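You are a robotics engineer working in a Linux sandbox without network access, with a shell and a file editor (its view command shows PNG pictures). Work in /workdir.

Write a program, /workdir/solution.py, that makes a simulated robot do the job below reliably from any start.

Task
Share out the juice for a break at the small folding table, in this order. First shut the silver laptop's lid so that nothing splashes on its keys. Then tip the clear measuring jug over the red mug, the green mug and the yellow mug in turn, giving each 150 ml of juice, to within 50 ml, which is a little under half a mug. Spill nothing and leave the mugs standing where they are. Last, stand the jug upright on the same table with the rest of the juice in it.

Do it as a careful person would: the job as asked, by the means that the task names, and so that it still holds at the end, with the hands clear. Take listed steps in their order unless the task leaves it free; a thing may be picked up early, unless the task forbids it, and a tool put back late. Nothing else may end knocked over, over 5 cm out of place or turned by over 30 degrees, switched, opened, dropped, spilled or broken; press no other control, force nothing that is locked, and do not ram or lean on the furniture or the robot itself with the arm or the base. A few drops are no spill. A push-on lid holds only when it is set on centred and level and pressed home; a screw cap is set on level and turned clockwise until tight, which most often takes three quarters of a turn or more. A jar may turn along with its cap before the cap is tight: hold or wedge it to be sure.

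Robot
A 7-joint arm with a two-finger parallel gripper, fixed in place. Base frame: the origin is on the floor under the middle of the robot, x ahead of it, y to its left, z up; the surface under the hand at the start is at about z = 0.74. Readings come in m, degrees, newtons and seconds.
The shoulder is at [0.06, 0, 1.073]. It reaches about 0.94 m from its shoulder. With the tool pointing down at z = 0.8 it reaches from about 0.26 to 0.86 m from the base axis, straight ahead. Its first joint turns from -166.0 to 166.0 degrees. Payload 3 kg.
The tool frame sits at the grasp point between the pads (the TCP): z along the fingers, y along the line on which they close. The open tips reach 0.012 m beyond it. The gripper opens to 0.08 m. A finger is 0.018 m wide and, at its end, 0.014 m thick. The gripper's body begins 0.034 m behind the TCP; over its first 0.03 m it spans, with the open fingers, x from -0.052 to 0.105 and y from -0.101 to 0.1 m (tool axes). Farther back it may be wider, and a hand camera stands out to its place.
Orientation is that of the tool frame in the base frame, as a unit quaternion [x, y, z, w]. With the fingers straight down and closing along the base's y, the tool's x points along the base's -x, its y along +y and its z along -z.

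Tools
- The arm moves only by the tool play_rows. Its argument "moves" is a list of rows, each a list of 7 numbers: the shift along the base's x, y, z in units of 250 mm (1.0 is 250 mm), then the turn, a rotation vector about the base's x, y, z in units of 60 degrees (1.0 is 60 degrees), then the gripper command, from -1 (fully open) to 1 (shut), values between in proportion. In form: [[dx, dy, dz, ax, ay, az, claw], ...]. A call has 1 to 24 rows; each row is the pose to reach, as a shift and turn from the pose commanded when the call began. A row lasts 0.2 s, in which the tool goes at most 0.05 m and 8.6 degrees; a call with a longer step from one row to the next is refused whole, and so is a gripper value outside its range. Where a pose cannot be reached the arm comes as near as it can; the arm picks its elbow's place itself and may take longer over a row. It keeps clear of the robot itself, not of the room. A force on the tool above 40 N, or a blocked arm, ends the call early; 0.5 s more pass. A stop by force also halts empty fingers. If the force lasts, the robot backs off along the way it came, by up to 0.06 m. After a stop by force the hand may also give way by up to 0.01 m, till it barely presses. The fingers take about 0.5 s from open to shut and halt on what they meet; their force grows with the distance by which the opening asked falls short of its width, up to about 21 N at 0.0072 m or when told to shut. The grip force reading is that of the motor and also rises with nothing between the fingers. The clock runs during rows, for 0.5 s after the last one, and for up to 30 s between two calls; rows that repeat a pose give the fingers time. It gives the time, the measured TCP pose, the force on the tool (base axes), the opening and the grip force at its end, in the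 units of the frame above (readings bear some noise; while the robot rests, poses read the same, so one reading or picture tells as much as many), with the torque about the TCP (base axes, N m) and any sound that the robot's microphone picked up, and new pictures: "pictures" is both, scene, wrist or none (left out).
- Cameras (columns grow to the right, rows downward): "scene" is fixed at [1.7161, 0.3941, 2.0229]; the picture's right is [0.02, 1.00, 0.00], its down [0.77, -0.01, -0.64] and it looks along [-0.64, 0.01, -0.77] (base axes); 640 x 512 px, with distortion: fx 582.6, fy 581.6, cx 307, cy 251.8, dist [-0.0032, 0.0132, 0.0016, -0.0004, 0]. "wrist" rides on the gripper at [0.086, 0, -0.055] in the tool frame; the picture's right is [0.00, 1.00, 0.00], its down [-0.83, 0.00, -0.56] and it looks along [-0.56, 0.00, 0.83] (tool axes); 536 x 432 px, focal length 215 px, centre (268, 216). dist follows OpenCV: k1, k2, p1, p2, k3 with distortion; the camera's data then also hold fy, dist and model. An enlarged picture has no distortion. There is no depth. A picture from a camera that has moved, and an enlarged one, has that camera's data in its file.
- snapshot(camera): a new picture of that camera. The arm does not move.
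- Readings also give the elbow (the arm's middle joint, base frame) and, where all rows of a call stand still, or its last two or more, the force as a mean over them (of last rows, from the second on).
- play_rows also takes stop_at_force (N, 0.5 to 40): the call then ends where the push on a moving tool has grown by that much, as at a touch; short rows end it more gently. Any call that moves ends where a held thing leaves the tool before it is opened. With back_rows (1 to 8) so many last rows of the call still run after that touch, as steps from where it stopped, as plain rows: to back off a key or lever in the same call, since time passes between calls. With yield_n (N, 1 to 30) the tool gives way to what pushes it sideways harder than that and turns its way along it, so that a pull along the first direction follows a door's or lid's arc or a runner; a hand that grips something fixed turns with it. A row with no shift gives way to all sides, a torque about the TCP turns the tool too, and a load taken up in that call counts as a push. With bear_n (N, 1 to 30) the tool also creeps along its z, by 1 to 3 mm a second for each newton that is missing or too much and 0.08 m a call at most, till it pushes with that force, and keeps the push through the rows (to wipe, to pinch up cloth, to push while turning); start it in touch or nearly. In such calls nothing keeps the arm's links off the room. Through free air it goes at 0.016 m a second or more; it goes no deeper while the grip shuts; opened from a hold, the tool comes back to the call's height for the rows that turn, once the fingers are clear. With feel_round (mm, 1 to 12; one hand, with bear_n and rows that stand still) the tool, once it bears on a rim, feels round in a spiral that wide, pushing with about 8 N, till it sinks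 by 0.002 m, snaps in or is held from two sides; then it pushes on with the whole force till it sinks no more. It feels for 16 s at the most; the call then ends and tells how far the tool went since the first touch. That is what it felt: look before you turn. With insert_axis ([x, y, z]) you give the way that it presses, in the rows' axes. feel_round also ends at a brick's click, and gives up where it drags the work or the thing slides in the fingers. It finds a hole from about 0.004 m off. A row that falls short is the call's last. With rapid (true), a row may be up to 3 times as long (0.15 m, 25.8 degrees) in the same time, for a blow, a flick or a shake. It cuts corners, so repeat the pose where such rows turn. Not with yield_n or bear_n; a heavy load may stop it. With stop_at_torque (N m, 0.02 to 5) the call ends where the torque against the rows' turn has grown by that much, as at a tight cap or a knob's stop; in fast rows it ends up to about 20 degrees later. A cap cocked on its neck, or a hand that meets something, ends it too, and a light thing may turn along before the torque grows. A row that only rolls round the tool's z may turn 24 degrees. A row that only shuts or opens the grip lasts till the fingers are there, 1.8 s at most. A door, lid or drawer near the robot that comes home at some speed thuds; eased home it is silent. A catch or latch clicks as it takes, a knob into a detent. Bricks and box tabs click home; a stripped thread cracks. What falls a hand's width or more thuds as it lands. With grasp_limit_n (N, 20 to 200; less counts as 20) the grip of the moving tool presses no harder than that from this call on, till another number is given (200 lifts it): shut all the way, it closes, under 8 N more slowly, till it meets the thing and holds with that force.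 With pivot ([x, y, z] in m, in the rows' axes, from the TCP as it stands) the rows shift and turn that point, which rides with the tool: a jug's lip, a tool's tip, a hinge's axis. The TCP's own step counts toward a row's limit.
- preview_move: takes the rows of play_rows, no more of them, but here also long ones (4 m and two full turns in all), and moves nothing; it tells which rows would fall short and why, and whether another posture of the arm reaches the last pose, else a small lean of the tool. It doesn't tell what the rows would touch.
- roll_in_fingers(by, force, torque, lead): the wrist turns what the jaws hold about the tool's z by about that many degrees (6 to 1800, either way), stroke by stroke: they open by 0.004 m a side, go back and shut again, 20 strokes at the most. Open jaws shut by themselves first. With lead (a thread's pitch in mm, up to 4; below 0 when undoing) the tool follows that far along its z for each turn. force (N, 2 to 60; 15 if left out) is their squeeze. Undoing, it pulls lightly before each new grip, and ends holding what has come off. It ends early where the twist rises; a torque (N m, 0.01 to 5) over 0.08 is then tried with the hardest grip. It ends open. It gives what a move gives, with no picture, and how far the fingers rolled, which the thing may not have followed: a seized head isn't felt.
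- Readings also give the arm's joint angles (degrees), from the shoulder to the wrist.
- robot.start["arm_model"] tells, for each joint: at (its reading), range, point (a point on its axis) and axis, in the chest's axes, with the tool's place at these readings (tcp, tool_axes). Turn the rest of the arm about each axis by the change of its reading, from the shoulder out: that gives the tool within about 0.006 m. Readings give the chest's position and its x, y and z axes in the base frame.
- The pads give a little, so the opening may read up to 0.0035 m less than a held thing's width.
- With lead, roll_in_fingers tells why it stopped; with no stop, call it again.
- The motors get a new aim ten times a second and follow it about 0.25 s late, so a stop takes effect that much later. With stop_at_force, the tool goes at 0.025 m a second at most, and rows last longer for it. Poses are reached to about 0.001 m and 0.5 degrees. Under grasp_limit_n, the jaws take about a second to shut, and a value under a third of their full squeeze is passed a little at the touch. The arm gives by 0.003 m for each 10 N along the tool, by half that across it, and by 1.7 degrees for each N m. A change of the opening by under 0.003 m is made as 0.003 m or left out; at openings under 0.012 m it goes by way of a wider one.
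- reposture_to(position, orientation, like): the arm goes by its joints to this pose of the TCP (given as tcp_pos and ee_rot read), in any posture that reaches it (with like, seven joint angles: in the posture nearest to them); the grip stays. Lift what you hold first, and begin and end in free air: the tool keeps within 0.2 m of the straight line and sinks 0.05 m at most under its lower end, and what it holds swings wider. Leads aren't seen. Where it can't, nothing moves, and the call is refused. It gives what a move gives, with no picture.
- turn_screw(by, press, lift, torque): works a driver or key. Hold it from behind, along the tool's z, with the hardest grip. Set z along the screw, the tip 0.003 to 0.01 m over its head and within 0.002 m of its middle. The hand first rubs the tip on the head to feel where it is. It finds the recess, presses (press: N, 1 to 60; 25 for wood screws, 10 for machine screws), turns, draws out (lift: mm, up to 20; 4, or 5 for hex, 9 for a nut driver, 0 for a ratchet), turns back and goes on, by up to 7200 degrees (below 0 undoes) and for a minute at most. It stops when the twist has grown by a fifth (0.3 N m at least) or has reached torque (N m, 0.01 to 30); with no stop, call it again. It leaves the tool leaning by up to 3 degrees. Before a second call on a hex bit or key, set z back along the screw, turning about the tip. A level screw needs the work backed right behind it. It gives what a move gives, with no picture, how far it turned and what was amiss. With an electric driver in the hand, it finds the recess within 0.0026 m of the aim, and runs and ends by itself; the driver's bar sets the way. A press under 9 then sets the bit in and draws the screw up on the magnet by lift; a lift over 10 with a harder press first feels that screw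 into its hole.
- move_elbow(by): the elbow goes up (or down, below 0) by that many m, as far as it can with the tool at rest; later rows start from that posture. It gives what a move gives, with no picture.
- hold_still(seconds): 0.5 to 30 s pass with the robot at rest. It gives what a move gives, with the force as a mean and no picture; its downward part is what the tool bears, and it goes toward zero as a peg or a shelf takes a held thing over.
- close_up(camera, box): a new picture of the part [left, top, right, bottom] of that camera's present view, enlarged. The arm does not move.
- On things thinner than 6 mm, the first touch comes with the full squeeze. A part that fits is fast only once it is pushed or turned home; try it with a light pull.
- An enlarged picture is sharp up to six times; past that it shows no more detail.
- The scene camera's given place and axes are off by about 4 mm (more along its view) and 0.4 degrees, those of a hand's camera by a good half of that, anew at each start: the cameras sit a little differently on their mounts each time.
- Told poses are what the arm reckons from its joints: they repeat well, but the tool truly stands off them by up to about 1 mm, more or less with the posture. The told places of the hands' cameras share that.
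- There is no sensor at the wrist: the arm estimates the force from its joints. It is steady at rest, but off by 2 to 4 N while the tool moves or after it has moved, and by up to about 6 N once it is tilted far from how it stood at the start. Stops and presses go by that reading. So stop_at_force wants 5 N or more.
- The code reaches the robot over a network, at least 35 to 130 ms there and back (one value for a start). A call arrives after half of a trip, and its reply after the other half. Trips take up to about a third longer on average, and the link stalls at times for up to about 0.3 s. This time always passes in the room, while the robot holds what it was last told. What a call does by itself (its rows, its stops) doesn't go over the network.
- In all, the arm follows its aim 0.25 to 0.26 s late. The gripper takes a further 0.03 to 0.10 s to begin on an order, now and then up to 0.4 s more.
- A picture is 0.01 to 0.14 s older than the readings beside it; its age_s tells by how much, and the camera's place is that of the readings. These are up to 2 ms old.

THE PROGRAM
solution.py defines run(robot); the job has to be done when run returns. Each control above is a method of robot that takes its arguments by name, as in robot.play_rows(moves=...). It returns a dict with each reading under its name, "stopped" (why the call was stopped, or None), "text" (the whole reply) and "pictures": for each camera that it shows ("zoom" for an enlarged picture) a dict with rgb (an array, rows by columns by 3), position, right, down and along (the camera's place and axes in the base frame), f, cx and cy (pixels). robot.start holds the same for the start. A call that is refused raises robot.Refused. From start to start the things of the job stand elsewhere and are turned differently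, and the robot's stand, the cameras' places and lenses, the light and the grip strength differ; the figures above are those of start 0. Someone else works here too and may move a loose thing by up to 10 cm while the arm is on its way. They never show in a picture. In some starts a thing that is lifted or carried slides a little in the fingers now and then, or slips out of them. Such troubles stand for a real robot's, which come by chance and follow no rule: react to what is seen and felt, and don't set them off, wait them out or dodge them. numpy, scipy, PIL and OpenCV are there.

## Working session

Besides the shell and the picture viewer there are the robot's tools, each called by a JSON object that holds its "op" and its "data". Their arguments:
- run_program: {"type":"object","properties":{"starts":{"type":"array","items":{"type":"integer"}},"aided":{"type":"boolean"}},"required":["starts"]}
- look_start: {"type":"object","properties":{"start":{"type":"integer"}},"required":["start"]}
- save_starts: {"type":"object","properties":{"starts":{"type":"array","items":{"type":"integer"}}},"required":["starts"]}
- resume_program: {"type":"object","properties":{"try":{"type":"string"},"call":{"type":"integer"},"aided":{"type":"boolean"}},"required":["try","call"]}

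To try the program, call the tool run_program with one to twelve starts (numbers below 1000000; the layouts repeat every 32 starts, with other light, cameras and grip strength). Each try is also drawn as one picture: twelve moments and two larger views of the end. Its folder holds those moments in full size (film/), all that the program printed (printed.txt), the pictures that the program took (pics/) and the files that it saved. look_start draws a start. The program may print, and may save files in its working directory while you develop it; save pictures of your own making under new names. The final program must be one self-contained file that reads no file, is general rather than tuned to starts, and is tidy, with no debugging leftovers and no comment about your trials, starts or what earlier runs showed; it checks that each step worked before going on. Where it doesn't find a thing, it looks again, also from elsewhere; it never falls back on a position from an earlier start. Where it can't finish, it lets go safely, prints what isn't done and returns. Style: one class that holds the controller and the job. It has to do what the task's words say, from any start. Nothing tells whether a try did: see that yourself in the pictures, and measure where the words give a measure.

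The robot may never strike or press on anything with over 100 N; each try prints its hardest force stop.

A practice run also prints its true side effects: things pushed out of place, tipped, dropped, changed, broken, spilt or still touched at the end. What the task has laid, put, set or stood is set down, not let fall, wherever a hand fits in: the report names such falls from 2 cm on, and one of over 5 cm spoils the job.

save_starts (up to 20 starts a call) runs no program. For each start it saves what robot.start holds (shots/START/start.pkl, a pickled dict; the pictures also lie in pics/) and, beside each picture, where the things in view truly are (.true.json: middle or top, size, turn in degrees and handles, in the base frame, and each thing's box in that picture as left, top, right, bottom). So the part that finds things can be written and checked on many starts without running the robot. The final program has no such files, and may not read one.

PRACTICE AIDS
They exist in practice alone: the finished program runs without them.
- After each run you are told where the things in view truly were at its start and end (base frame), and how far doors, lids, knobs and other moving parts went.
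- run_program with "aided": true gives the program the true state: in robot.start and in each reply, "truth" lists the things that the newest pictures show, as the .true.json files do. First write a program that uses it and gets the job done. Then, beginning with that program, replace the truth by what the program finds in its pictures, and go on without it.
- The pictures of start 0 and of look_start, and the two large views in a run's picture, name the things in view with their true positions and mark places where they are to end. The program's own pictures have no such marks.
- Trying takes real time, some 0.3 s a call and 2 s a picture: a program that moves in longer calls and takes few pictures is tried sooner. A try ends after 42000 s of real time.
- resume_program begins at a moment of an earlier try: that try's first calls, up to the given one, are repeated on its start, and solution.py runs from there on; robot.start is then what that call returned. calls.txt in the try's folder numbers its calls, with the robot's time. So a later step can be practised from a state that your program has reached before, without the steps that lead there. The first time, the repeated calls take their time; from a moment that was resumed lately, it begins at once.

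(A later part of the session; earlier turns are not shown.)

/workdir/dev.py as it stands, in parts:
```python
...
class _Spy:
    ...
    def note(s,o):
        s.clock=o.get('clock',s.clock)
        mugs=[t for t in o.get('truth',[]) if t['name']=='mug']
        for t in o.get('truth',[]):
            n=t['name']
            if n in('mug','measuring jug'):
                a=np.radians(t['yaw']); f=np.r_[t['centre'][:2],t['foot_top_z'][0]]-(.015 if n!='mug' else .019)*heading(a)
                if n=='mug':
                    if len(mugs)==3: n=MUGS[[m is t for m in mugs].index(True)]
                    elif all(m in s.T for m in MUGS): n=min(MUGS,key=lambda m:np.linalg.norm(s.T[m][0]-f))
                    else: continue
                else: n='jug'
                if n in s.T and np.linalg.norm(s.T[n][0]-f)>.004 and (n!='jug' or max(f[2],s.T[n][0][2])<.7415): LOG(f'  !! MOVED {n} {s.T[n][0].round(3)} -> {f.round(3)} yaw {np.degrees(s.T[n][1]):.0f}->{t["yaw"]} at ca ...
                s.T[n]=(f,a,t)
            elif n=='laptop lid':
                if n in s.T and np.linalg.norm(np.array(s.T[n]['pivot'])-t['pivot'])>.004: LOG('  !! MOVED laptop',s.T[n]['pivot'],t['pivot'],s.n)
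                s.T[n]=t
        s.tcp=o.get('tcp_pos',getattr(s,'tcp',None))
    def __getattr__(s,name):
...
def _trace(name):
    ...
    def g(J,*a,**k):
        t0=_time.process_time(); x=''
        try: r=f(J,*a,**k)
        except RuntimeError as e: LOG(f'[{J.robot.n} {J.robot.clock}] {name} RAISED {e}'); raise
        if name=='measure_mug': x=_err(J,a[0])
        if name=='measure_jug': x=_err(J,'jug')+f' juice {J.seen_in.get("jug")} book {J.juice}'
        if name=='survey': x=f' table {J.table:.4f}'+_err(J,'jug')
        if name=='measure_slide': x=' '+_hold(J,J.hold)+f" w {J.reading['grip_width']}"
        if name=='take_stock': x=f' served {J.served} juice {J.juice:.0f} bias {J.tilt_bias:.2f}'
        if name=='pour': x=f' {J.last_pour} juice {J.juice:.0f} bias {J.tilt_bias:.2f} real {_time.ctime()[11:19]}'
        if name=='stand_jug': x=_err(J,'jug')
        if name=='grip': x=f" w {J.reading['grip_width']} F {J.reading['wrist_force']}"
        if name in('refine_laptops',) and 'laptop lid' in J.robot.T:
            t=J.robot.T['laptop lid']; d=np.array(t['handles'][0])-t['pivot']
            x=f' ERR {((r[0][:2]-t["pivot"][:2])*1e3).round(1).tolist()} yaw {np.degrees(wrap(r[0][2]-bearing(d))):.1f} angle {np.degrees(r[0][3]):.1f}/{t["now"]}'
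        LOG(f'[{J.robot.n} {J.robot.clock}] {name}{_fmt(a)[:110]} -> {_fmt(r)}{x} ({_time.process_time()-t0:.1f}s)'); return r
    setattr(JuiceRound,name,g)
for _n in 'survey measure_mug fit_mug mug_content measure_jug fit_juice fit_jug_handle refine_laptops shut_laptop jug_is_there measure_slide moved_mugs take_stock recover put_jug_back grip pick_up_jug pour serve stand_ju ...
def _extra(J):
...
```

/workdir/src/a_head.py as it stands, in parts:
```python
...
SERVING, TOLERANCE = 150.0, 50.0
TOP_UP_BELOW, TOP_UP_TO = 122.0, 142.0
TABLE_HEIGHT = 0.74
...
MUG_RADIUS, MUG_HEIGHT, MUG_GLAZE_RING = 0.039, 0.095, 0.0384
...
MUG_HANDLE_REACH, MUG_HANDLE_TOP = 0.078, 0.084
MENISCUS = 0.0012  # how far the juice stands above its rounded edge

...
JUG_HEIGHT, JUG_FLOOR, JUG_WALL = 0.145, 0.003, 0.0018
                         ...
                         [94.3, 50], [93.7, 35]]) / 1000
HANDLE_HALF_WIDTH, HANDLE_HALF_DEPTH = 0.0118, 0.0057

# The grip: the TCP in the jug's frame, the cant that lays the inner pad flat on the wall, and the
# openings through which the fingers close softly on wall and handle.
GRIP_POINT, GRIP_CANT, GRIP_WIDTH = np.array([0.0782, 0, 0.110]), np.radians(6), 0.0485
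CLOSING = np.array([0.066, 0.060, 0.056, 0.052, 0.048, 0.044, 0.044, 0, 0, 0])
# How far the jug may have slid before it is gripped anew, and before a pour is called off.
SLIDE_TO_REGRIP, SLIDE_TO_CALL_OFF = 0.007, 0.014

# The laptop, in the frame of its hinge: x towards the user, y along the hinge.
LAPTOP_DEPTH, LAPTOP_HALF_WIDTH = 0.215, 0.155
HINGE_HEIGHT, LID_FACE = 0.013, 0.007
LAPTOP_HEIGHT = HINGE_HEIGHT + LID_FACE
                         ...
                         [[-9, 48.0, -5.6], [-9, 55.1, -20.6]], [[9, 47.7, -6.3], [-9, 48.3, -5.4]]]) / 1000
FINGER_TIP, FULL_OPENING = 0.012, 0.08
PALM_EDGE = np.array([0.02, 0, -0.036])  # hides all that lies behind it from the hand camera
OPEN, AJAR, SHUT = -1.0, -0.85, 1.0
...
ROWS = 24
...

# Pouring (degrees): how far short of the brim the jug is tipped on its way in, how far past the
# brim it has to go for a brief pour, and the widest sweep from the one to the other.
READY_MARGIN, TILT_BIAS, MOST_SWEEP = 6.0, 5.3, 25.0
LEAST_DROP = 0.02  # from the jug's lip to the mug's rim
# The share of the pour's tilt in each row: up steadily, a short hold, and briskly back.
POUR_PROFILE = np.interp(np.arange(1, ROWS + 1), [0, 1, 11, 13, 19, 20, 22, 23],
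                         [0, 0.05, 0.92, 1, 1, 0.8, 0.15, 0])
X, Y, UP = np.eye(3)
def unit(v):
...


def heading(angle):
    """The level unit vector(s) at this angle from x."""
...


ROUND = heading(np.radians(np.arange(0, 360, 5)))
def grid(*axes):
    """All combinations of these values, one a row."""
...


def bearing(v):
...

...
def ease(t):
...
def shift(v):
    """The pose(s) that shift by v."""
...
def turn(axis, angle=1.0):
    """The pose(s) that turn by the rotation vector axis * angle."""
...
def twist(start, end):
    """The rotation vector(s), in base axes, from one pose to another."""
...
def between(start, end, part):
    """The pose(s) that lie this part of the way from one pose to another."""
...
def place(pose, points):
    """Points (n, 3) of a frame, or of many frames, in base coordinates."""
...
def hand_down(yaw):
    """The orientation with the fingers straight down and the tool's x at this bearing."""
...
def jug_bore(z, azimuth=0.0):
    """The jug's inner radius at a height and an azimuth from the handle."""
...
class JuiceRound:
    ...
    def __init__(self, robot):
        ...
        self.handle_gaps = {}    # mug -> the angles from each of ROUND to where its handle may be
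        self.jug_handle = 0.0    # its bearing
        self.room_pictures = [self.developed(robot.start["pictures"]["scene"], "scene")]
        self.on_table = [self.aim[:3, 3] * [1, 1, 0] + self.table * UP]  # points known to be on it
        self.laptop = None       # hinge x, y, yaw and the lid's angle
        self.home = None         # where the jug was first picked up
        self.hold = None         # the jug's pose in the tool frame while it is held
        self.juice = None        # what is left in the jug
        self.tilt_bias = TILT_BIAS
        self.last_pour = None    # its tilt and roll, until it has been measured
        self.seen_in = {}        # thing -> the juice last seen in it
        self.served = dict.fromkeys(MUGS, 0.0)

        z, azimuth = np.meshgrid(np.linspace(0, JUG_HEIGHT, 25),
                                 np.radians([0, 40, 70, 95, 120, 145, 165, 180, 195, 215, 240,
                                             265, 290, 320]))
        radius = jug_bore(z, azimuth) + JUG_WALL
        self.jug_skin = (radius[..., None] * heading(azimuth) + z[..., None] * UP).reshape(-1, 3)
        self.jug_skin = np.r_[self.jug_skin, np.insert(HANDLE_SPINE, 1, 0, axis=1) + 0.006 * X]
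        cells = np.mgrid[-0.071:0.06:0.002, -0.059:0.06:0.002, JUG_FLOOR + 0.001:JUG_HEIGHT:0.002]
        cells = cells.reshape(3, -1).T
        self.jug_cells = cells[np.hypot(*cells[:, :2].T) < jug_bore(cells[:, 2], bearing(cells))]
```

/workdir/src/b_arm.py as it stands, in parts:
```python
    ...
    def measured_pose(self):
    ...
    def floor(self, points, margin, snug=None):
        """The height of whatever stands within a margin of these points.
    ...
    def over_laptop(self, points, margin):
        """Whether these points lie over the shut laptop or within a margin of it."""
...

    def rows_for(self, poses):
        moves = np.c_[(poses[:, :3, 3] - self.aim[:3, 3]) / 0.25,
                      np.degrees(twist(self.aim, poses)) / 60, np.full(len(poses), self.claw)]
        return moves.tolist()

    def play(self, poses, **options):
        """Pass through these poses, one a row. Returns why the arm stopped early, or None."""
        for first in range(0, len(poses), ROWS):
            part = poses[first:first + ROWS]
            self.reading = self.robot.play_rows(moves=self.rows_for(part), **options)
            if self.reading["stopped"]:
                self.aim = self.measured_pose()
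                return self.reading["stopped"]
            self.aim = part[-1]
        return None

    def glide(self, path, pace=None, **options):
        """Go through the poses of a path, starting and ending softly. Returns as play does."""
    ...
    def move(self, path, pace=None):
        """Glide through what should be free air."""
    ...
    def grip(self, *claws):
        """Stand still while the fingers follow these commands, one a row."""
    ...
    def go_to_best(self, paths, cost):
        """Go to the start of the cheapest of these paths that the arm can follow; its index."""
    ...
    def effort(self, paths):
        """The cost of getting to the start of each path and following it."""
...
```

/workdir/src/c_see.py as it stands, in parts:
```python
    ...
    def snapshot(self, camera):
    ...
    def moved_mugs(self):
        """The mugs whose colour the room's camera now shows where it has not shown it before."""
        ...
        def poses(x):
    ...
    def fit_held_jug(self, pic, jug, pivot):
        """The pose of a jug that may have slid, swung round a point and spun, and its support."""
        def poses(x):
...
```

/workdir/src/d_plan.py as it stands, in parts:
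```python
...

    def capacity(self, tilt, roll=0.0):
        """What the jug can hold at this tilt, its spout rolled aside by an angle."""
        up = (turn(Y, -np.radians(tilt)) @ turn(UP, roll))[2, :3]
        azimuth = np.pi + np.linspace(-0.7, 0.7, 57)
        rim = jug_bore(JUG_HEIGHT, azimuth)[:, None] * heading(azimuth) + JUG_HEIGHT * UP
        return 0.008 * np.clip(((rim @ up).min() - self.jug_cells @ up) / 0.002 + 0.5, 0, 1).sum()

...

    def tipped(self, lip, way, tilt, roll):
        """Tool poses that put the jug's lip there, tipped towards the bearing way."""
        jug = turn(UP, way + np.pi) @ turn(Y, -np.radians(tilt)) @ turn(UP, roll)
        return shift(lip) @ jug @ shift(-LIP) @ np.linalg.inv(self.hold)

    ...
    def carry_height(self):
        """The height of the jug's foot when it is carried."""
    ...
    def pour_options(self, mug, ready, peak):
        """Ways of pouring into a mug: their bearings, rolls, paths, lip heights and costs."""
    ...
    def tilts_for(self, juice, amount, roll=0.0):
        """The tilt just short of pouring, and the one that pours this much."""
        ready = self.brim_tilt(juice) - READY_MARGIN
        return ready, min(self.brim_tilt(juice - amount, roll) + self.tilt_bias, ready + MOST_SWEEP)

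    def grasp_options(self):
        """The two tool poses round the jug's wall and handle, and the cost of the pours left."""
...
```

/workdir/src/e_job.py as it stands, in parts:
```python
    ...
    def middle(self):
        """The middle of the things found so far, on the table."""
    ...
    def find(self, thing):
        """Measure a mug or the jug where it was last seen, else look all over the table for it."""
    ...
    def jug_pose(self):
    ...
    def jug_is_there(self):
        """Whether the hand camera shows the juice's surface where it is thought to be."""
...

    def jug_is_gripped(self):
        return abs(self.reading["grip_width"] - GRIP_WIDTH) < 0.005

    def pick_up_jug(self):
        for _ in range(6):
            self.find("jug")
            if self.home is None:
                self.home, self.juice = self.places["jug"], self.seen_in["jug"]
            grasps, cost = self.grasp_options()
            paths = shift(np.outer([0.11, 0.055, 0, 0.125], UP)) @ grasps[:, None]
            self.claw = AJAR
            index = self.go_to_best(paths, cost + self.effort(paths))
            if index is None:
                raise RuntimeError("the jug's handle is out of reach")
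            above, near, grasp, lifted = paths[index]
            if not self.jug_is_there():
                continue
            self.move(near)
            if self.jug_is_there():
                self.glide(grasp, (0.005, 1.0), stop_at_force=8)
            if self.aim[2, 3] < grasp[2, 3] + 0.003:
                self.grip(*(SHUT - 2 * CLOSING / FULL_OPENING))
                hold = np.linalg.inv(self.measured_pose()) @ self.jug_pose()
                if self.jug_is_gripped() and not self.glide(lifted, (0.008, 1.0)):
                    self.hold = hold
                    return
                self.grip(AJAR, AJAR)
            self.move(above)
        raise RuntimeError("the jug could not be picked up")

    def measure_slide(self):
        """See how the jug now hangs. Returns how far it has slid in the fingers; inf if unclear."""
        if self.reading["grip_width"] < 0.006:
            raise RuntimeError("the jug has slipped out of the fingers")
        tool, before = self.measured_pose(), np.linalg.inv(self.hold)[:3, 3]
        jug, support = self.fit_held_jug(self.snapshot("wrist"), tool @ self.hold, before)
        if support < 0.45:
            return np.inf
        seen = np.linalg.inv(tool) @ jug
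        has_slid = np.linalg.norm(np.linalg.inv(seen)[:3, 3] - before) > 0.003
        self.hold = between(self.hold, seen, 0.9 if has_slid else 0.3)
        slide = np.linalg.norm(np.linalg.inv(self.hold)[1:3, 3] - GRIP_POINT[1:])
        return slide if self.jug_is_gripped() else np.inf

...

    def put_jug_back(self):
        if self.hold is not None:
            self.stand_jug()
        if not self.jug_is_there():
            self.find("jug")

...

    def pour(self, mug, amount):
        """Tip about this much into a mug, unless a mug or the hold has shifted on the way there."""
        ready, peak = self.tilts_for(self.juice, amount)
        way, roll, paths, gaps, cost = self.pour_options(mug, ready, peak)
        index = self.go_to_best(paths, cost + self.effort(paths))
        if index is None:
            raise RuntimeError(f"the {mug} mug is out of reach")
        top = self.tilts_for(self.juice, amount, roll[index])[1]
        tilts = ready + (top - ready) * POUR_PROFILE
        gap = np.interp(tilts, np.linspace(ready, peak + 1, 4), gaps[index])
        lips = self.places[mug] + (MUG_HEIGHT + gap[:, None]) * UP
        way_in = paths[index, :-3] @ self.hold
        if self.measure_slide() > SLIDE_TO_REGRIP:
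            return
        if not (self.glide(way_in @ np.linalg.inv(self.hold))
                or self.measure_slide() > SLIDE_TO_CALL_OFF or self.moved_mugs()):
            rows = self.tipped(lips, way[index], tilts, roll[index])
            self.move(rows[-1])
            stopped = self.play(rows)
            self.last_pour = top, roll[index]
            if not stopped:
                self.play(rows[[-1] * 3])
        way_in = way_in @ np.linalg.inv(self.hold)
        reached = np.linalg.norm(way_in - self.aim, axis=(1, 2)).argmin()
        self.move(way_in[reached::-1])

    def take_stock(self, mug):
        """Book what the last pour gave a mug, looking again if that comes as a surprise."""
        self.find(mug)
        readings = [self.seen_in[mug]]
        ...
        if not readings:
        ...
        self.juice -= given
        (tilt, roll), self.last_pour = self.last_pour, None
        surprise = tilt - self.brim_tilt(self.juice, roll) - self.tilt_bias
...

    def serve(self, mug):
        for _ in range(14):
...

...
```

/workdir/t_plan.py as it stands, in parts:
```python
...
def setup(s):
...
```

```bash
cd /workdir; cp -r src src_016; cat > sub.py <<'EOF'
def sub(p, pairs):
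    s=open(p).read()
    for a,b in pairs:
        if isinstance(a,tuple):
            i=s.index(a[0]); j=s.index(a[1],i) if a[1] else len(s); s=s[:i]+b+s[j:]
        else:
            assert s.count(a)==1,(p,a,s.count(a)); s=s.replace(a,b)
    open(p,'w').write(s)
EOF
python - <<'EOF'
from sub import sub
sub('src/a_head.py',[
('TOP_UP_BELOW, TOP_UP_TO = 122.0, 142.0','TOP_UP_BELOW, TOP_UP_TO = 120.0, 138.0'),
('MENISCUS = 0.0012','MENISCUS = 0.0028'),
(('# The grip: the TCP','# The laptop, in the frame'),'''# The grip: the TCP in the jug's frame, the cant that lays the inner pad flat on the wall, and the
# width across wall and handle.
GRIP_POINT, GRIP_CANT, GRIP_WIDTH = np.array([0.0782, 0, 0.110]), np.radians(6), 0.0485
# The fingers close softly through these openings. The last one gives the full squeeze, yet does
# not let them snap shut and jerk the jug if it slips as it is lifted.
CLOSING = np.array([0.066, 0.060, 0.056, 0.052, 0.048, 0.044, 0.044, 0.039, 0.039])
LIFT_STAGE = 0.015  # the grip is checked this often, until the jug is well off the table
MOST_SLIDE = np.array([0.005, 0.010])  # sideways and down, before the jug is gripped anew

'''),
(('# Pouring (degrees)','# The share of'),'''# Pouring: how far short of the brim the jug is tipped on its way in and the widest sweep from
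# there (degrees), how far the juice still stands over the lip at the end of a brief pour, and the
# least drop from the lip to the mug's rim.
READY_MARGIN, MOST_SWEEP, HEAD, LEAST_DROP = 6.0, 25.0, 0.0088, 0.02
'''),
('        self.tilt_bias = TILT_BIAS\n','        self.head = HEAD\n'),
('# its tilt and roll, until it has been measured','# what it was to give, until it has been measured'),
])

sub('src/b_arm.py',[
(('    def rows_for','    def play'),'''    def rows_for(self, poses):
        turns = twist(self.aim, poses)
        for before, now in zip(turns, turns[1:]):
            if np.linalg.norm(now - before) > np.pi:  # the turn has passed half a circle
                now -= 2 * np.pi * unit(now)
        shifts = (poses[:, :3, 3] - self.aim[:3, 3]) / 0.25
        return np.c_[shifts, np.degrees(turns) / 60, np.full(len(poses), self.claw)].tolist()

'''),
])

sub('src/d_plan.py',[
(('    def capacity','    def tipped'),'''    def capacity(self, tilt, roll, head):
        """What the jug holds at a tilt, its spout rolled aside, filled to a head over the lip."""
        up = (turn(Y, -np.radians(tilt)) @ turn(UP, roll))[2, :3]
        azimuth = np.pi + np.linspace(-0.7, 0.7, 57)
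        rim = jug_bore(JUG_HEIGHT, azimuth)[:, None] * heading(azimuth) + JUG_HEIGHT * UP
        depth = (rim @ up).min() + head - self.jug_cells @ up
        return 1e6 * CELL ** 3 * np.clip(depth / CELL + 0.5, 0, 1).sum()

    def brim_tilt(self, volume, roll=0.0, head=0.0):
        """The tilt at which this much juice stands level with the lip, or a head over it."""
        tilts = np.arange(86.0, 0, -2)
        return np.interp(volume, [self.capacity(tilt, roll, head) for tilt in tilts], tilts)

'''),
('min(self.brim_tilt(juice - amount, roll) + self.tilt_bias, ready + MOST_SWEEP)','min(self.brim_tilt(juice - amount, roll, self.head), ready + MOST_SWEEP)'),
])
sub('src/a_head.py',[
('''        cells = np.mgrid[-0.071:0.06:0.002, -0.059:0.06:0.002, JUG_FLOOR + 0.001:JUG_HEIGHT:0.002]
''','''        cells = np.mgrid[-0.071:0.06:CELL, -0.059:0.06:CELL, JUG_FLOOR + CELL / 2:JUG_HEIGHT:CELL]
'''),
('HANDLE_HALF_WIDTH, HANDLE_HALF_DEPTH = 0.0118, 0.0057\n','HANDLE_HALF_WIDTH, HANDLE_HALF_DEPTH = 0.0118, 0.0057\nCELL = 0.002  # its inside is reckoned in cubes of this size\n'),
])

sub('src/e_job.py',[
(('    def jug_is_gripped','    def put_jug_back'),'''    def jug_is_gripped(self):
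        return abs(self.reading["grip_width"] - GRIP_WIDTH) < 0.002

    def hold_is_sound(self):
        """See how the jug now hangs. Returns whether it has not slid far in the fingers."""
        if self.reading["grip_width"] < EMPTY:
            raise RuntimeError("the jug has slipped out of the fingers")
        if self.reading["grip_width"] < GRIP_WIDTH / 2:  # they have only its wall left
            off_wall = np.linalg.inv(self.hold)[0, 3] - jug_bore(GRIP_POINT[2])
            self.hold = self.hold @ shift(off_wall * X)
        tool, before = self.measured_pose(), np.linalg.inv(self.hold)[:3, 3]
        jug, support = self.fit_held_jug(self.snapshot("wrist"), tool @ self.hold, before)
        if support < 0.45:
            return False
        seen = np.linalg.inv(tool) @ jug
        has_slid = np.linalg.norm(np.linalg.inv(seen)[:3, 3] - before) > 0.003
        self.hold = between(self.hold, seen, 0.9 if has_slid else 0.3)
        slide = np.linalg.inv(self.hold)[1:3, 3] - GRIP_POINT[1:]
        return self.jug_is_gripped() and np.linalg.norm(slide / MOST_SLIDE) < 1

    def let_jug_down(self, lowest):
        """Lower the hand towards a pose until the table bears the jug, and let go."""
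        for force in (6, 10):
            self.glide(lowest, (0.003, 1.0), stop_at_force=force)
            if (self.measured_pose() @ self.hold)[2, 3] < self.table + 0.004:
                break
        self.grip(AJAR, AJAR)
        self.hold = None

    def lift_jug(self):
        """Grip the jug and lift it. If it does not come along, let go of it and return False."""
        self.grip(*(SHUT - 2 * CLOSING / FULL_OPENING))
        grasp = self.aim
        if self.jug_is_gripped():
            self.hold = np.linalg.inv(self.measured_pose()) @ self.jug_pose()
            stages = shift(np.outer(LIFT_STAGE * np.arange(1, 6), UP)) @ grasp
            if all(not self.glide(stage, (0.004, 1.0)) and self.hold_is_sound() for stage in stages):
                self.move(shift((self.carry_height() - self.table) * UP) @ grasp, (0.008, 1.0))
                self.claw = SHUT
                return True
            if self.reading["grip_width"] > CLOSING[-1] + 0.001:
                self.let_jug_down(grasp)
        self.grip(AJAR, AJAR)
        self.hold = None
        return False

    def pick_up_jug(self):
        for _ in range(6):
            self.find("jug")
            if self.home is None:
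                self.home, self.juice = self.places["jug"], self.seen_in["jug"]
            grasps, cost = self.grasp_options()
            paths = shift(np.outer([0.11, 0.055, 0, 0.125], UP)) @ grasps[:, None]
            self.claw = AJAR
            index = self.go_to_best(paths, cost + self.effort(paths))
            if index is None:
                raise RuntimeError("the jug's handle is out of reach")
            above, near, grasp, _ = paths[index]
            if not self.jug_is_there():
                continue
            self.move(near)
            if self.jug_is_there():
                self.glide(grasp, (0.005, 1.0), stop_at_force=8)
            if self.aim[2, 3] < grasp[2, 3] + 0.003 and self.lift_jug():
                return
            self.move(above)
        raise RuntimeError("the jug could not be picked up")

    def holds_jug_well(self):
        """Whether the jug is in the hand. One that has slid too far is set down first."""
        if self.hold is not None and not self.hold_is_sound():
            self.stand_jug()
        return self.hold is not None

    def stand_jug(self):
        """Set the jug down near where it stood, towards the mugs rather than the table's edge."""
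        for mug in self.moved_mugs():
            self.find(mug)
        inward = unit((self.middle() - self.home) * [1, 1, 0])
        handle, step = grid(bearing(ROUND[::3]), (0.03, 0.015, 0.0, 0.06, 0.1, 0.15)).T
        feet = self.home + step[:, None] * inward
        heights = shift(np.outer([self.carry_height() - self.table, 0.025, -0.008], UP))
        jugs = heights @ (shift(feet) @ turn(UP, handle))[:, None]
        skin = place(jugs[:, -1], self.jug_skin)
        free = ((self.floor(skin, 0.015) == self.table) & ~self.over_laptop(skin, 0.015)).all(-1)
        paths = jugs @ np.linalg.inv(self.hold)
        cost = self.effort(paths) + 40 * np.abs(step - 0.03)
        index = self.go_to_best(paths, np.where(free, cost, np.inf))
        if index is None:
            raise RuntimeError("no place for the jug is in reach")
        for _ in range(2):
            self.hold_is_sound()
            above, near, lowest = jugs[index] @ np.linalg.inv(self.hold)
            if not self.glide(near, (0.015, 0.05)):
                self.let_jug_down(lowest)
                self.places["jug"], self.jug_handle = feet[index], handle[index]
                self.seen_in["jug"] = self.juice
                self.move(above, (0.012, 1.0))
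                return
        raise RuntimeError("something is in the way of the jug")

'''),
(('    def pour(self','    def take_stock'),'''    def pour(self, mug, amount):
        """Tip about this much into a mug, unless a mug or the hold has shifted on the way there."""
        ready, peak = self.tilts_for(self.juice, amount)
        way, roll, paths, gaps, cost = self.pour_options(mug, ready, peak)
        index = self.go_to_best(paths, cost + self.effort(paths))
        if index is None:
            raise RuntimeError(f"the {mug} mug is out of reach")
        tilts = ready + (self.tilts_for(self.juice, amount, roll[index])[1] - ready) * POUR_PROFILE
        gap = np.interp(tilts, np.linspace(ready, peak + 1, 4), gaps[index])
        lips = self.places[mug] + (MUG_HEIGHT + gap[:, None]) * UP

        # From here on the jug's poses are fixed, and the hand makes up for how it hangs.
        way_in = paths[index, :-3] @ self.hold
        pouring = self.tipped(lips, way[index], tilts, roll[index]) @ self.hold
        if not self.hold_is_sound():
            return
        hold = self.hold
        if not self.glide(way_in @ np.linalg.inv(hold)) and self.hold_is_sound():
            rows = pouring @ np.linalg.inv(between(hold, self.hold, ease(np.arange(1, ROWS + 1) / 4)))
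            if not self.moved_mugs():
                stopped, self.last_pour = self.play(rows), amount
                if not stopped:
                    self.play(rows[[-1] * 3])  # the last drops fall into the mug
        way_in = way_in @ np.linalg.inv(self.hold)
        reached = np.linalg.norm(way_in - self.aim, axis=(1, 2)).argmin()
        self.move(way_in[reached::-1])

'''),
(('        (tilt, roll), self.last_pour','    def serve'),'''        self.head += np.clip(3e-5 * (self.last_pour - given), -0.0015, 0.0015)
        self.last_pour = None

'''),
('''        if self.reading["grip_width"] < 0.006:
            self.hold = None
''','''        if self.reading["grip_width"] < EMPTY:
            self.hold = None
'''),
])
sub('src/a_head.py',[('FINGER_TIP, FULL_OPENING = 0.012, 0.08\n','FINGER_TIP, FULL_OPENING, EMPTY = 0.012, 0.08, 0.001\n')])
sub('dev.py',[
("name=='measure_slide'","name=='hold_is_sound'"),("measure_slide moved_mugs","hold_is_sound lift_jug let_jug_down moved_mugs"),
("juice {J.juice:.0f} bias {J.tilt_bias:.2f}'\n        if name=='pour'","juice {J.juice:.0f} head {J.head*1e3:.2f}'\n        if name=='pour'"),
("{J.last_pour} juice {J.juice:.0f} bias {J.tilt_bias:.2f}","{J.last_pour} juice {J.juice:.0f} head {J.head*1e3:.2f}"),
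("        if name=='stand_jug'","        if name=='shut_laptop': x=f' minw {J.robot.minw}'\n        if name=='let_jug_down': x=f' jug {J.robot.T.get(\"jug\",[0,0,{}])[2].get(\"centre\")}'\n        if name=='stand_jug'"),
("        s.clock=o.get('clock',s.clock)\n","        s.clock=o.get('clock',s.clock); s.minw=min(s.__dict__.get('minw',1),o.get('grip_width',1))\n"),
("s.tcp=o.get('tcp_pos',getattr(s,'tcp',None))","s.tcp=o.get('tcp_pos',s.__dict__.get('tcp'))"),
])
EOF
python t_plan.py 0 20 31; python - <<'EOF'
from t_plan import *
J=setup(0)
for v in (610,460,310): print(J.tilts_for(v,150))
J.aim=hand_down(0.); P=turn(UP,np.linspace(.3,5,12))@J.aim; print(np.array(J.rows_for(P))[:,5].round(2))
EOF
python build.py dev.py
```

```text
0 1  | 0.71 r0 g27 c1.4 n92 L0.2 | 0.54 r0 g23 c0.9 n67 L0.1 | 0.49 r0 g21 c0.5 n65 L0.1 stand 0.2 126 2s
20 1  | 0.81 r-7 g27 c4.9 n9 L0.2 | 0.48 r0 g23 c0.8 n65 L0.2 | 0.41 r0 g21 c0.5 n65 L0.2 stand 0.3 120 2s
31 1  | 0.79 r-7 g27 c3.1 n15 L0.2 | 0.50 r0 g23 c0.8 n64 L0.2 | 0.32 r0 g21 c2.0 n35 L0.2 stand 0.3 131 1s
(np.float64(38.72945033400074), np.float64(56.43824075218287))
(np.float64(45.30218081788206), np.float64(62.78791156644122))
(np.float64(51.59211534252673), np.float64(70.39478819843414))
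[0.29 0.69 1.1  1.51 1.92 2.33 2.73 3.14 3.55 3.96 4.37 4.77]
```

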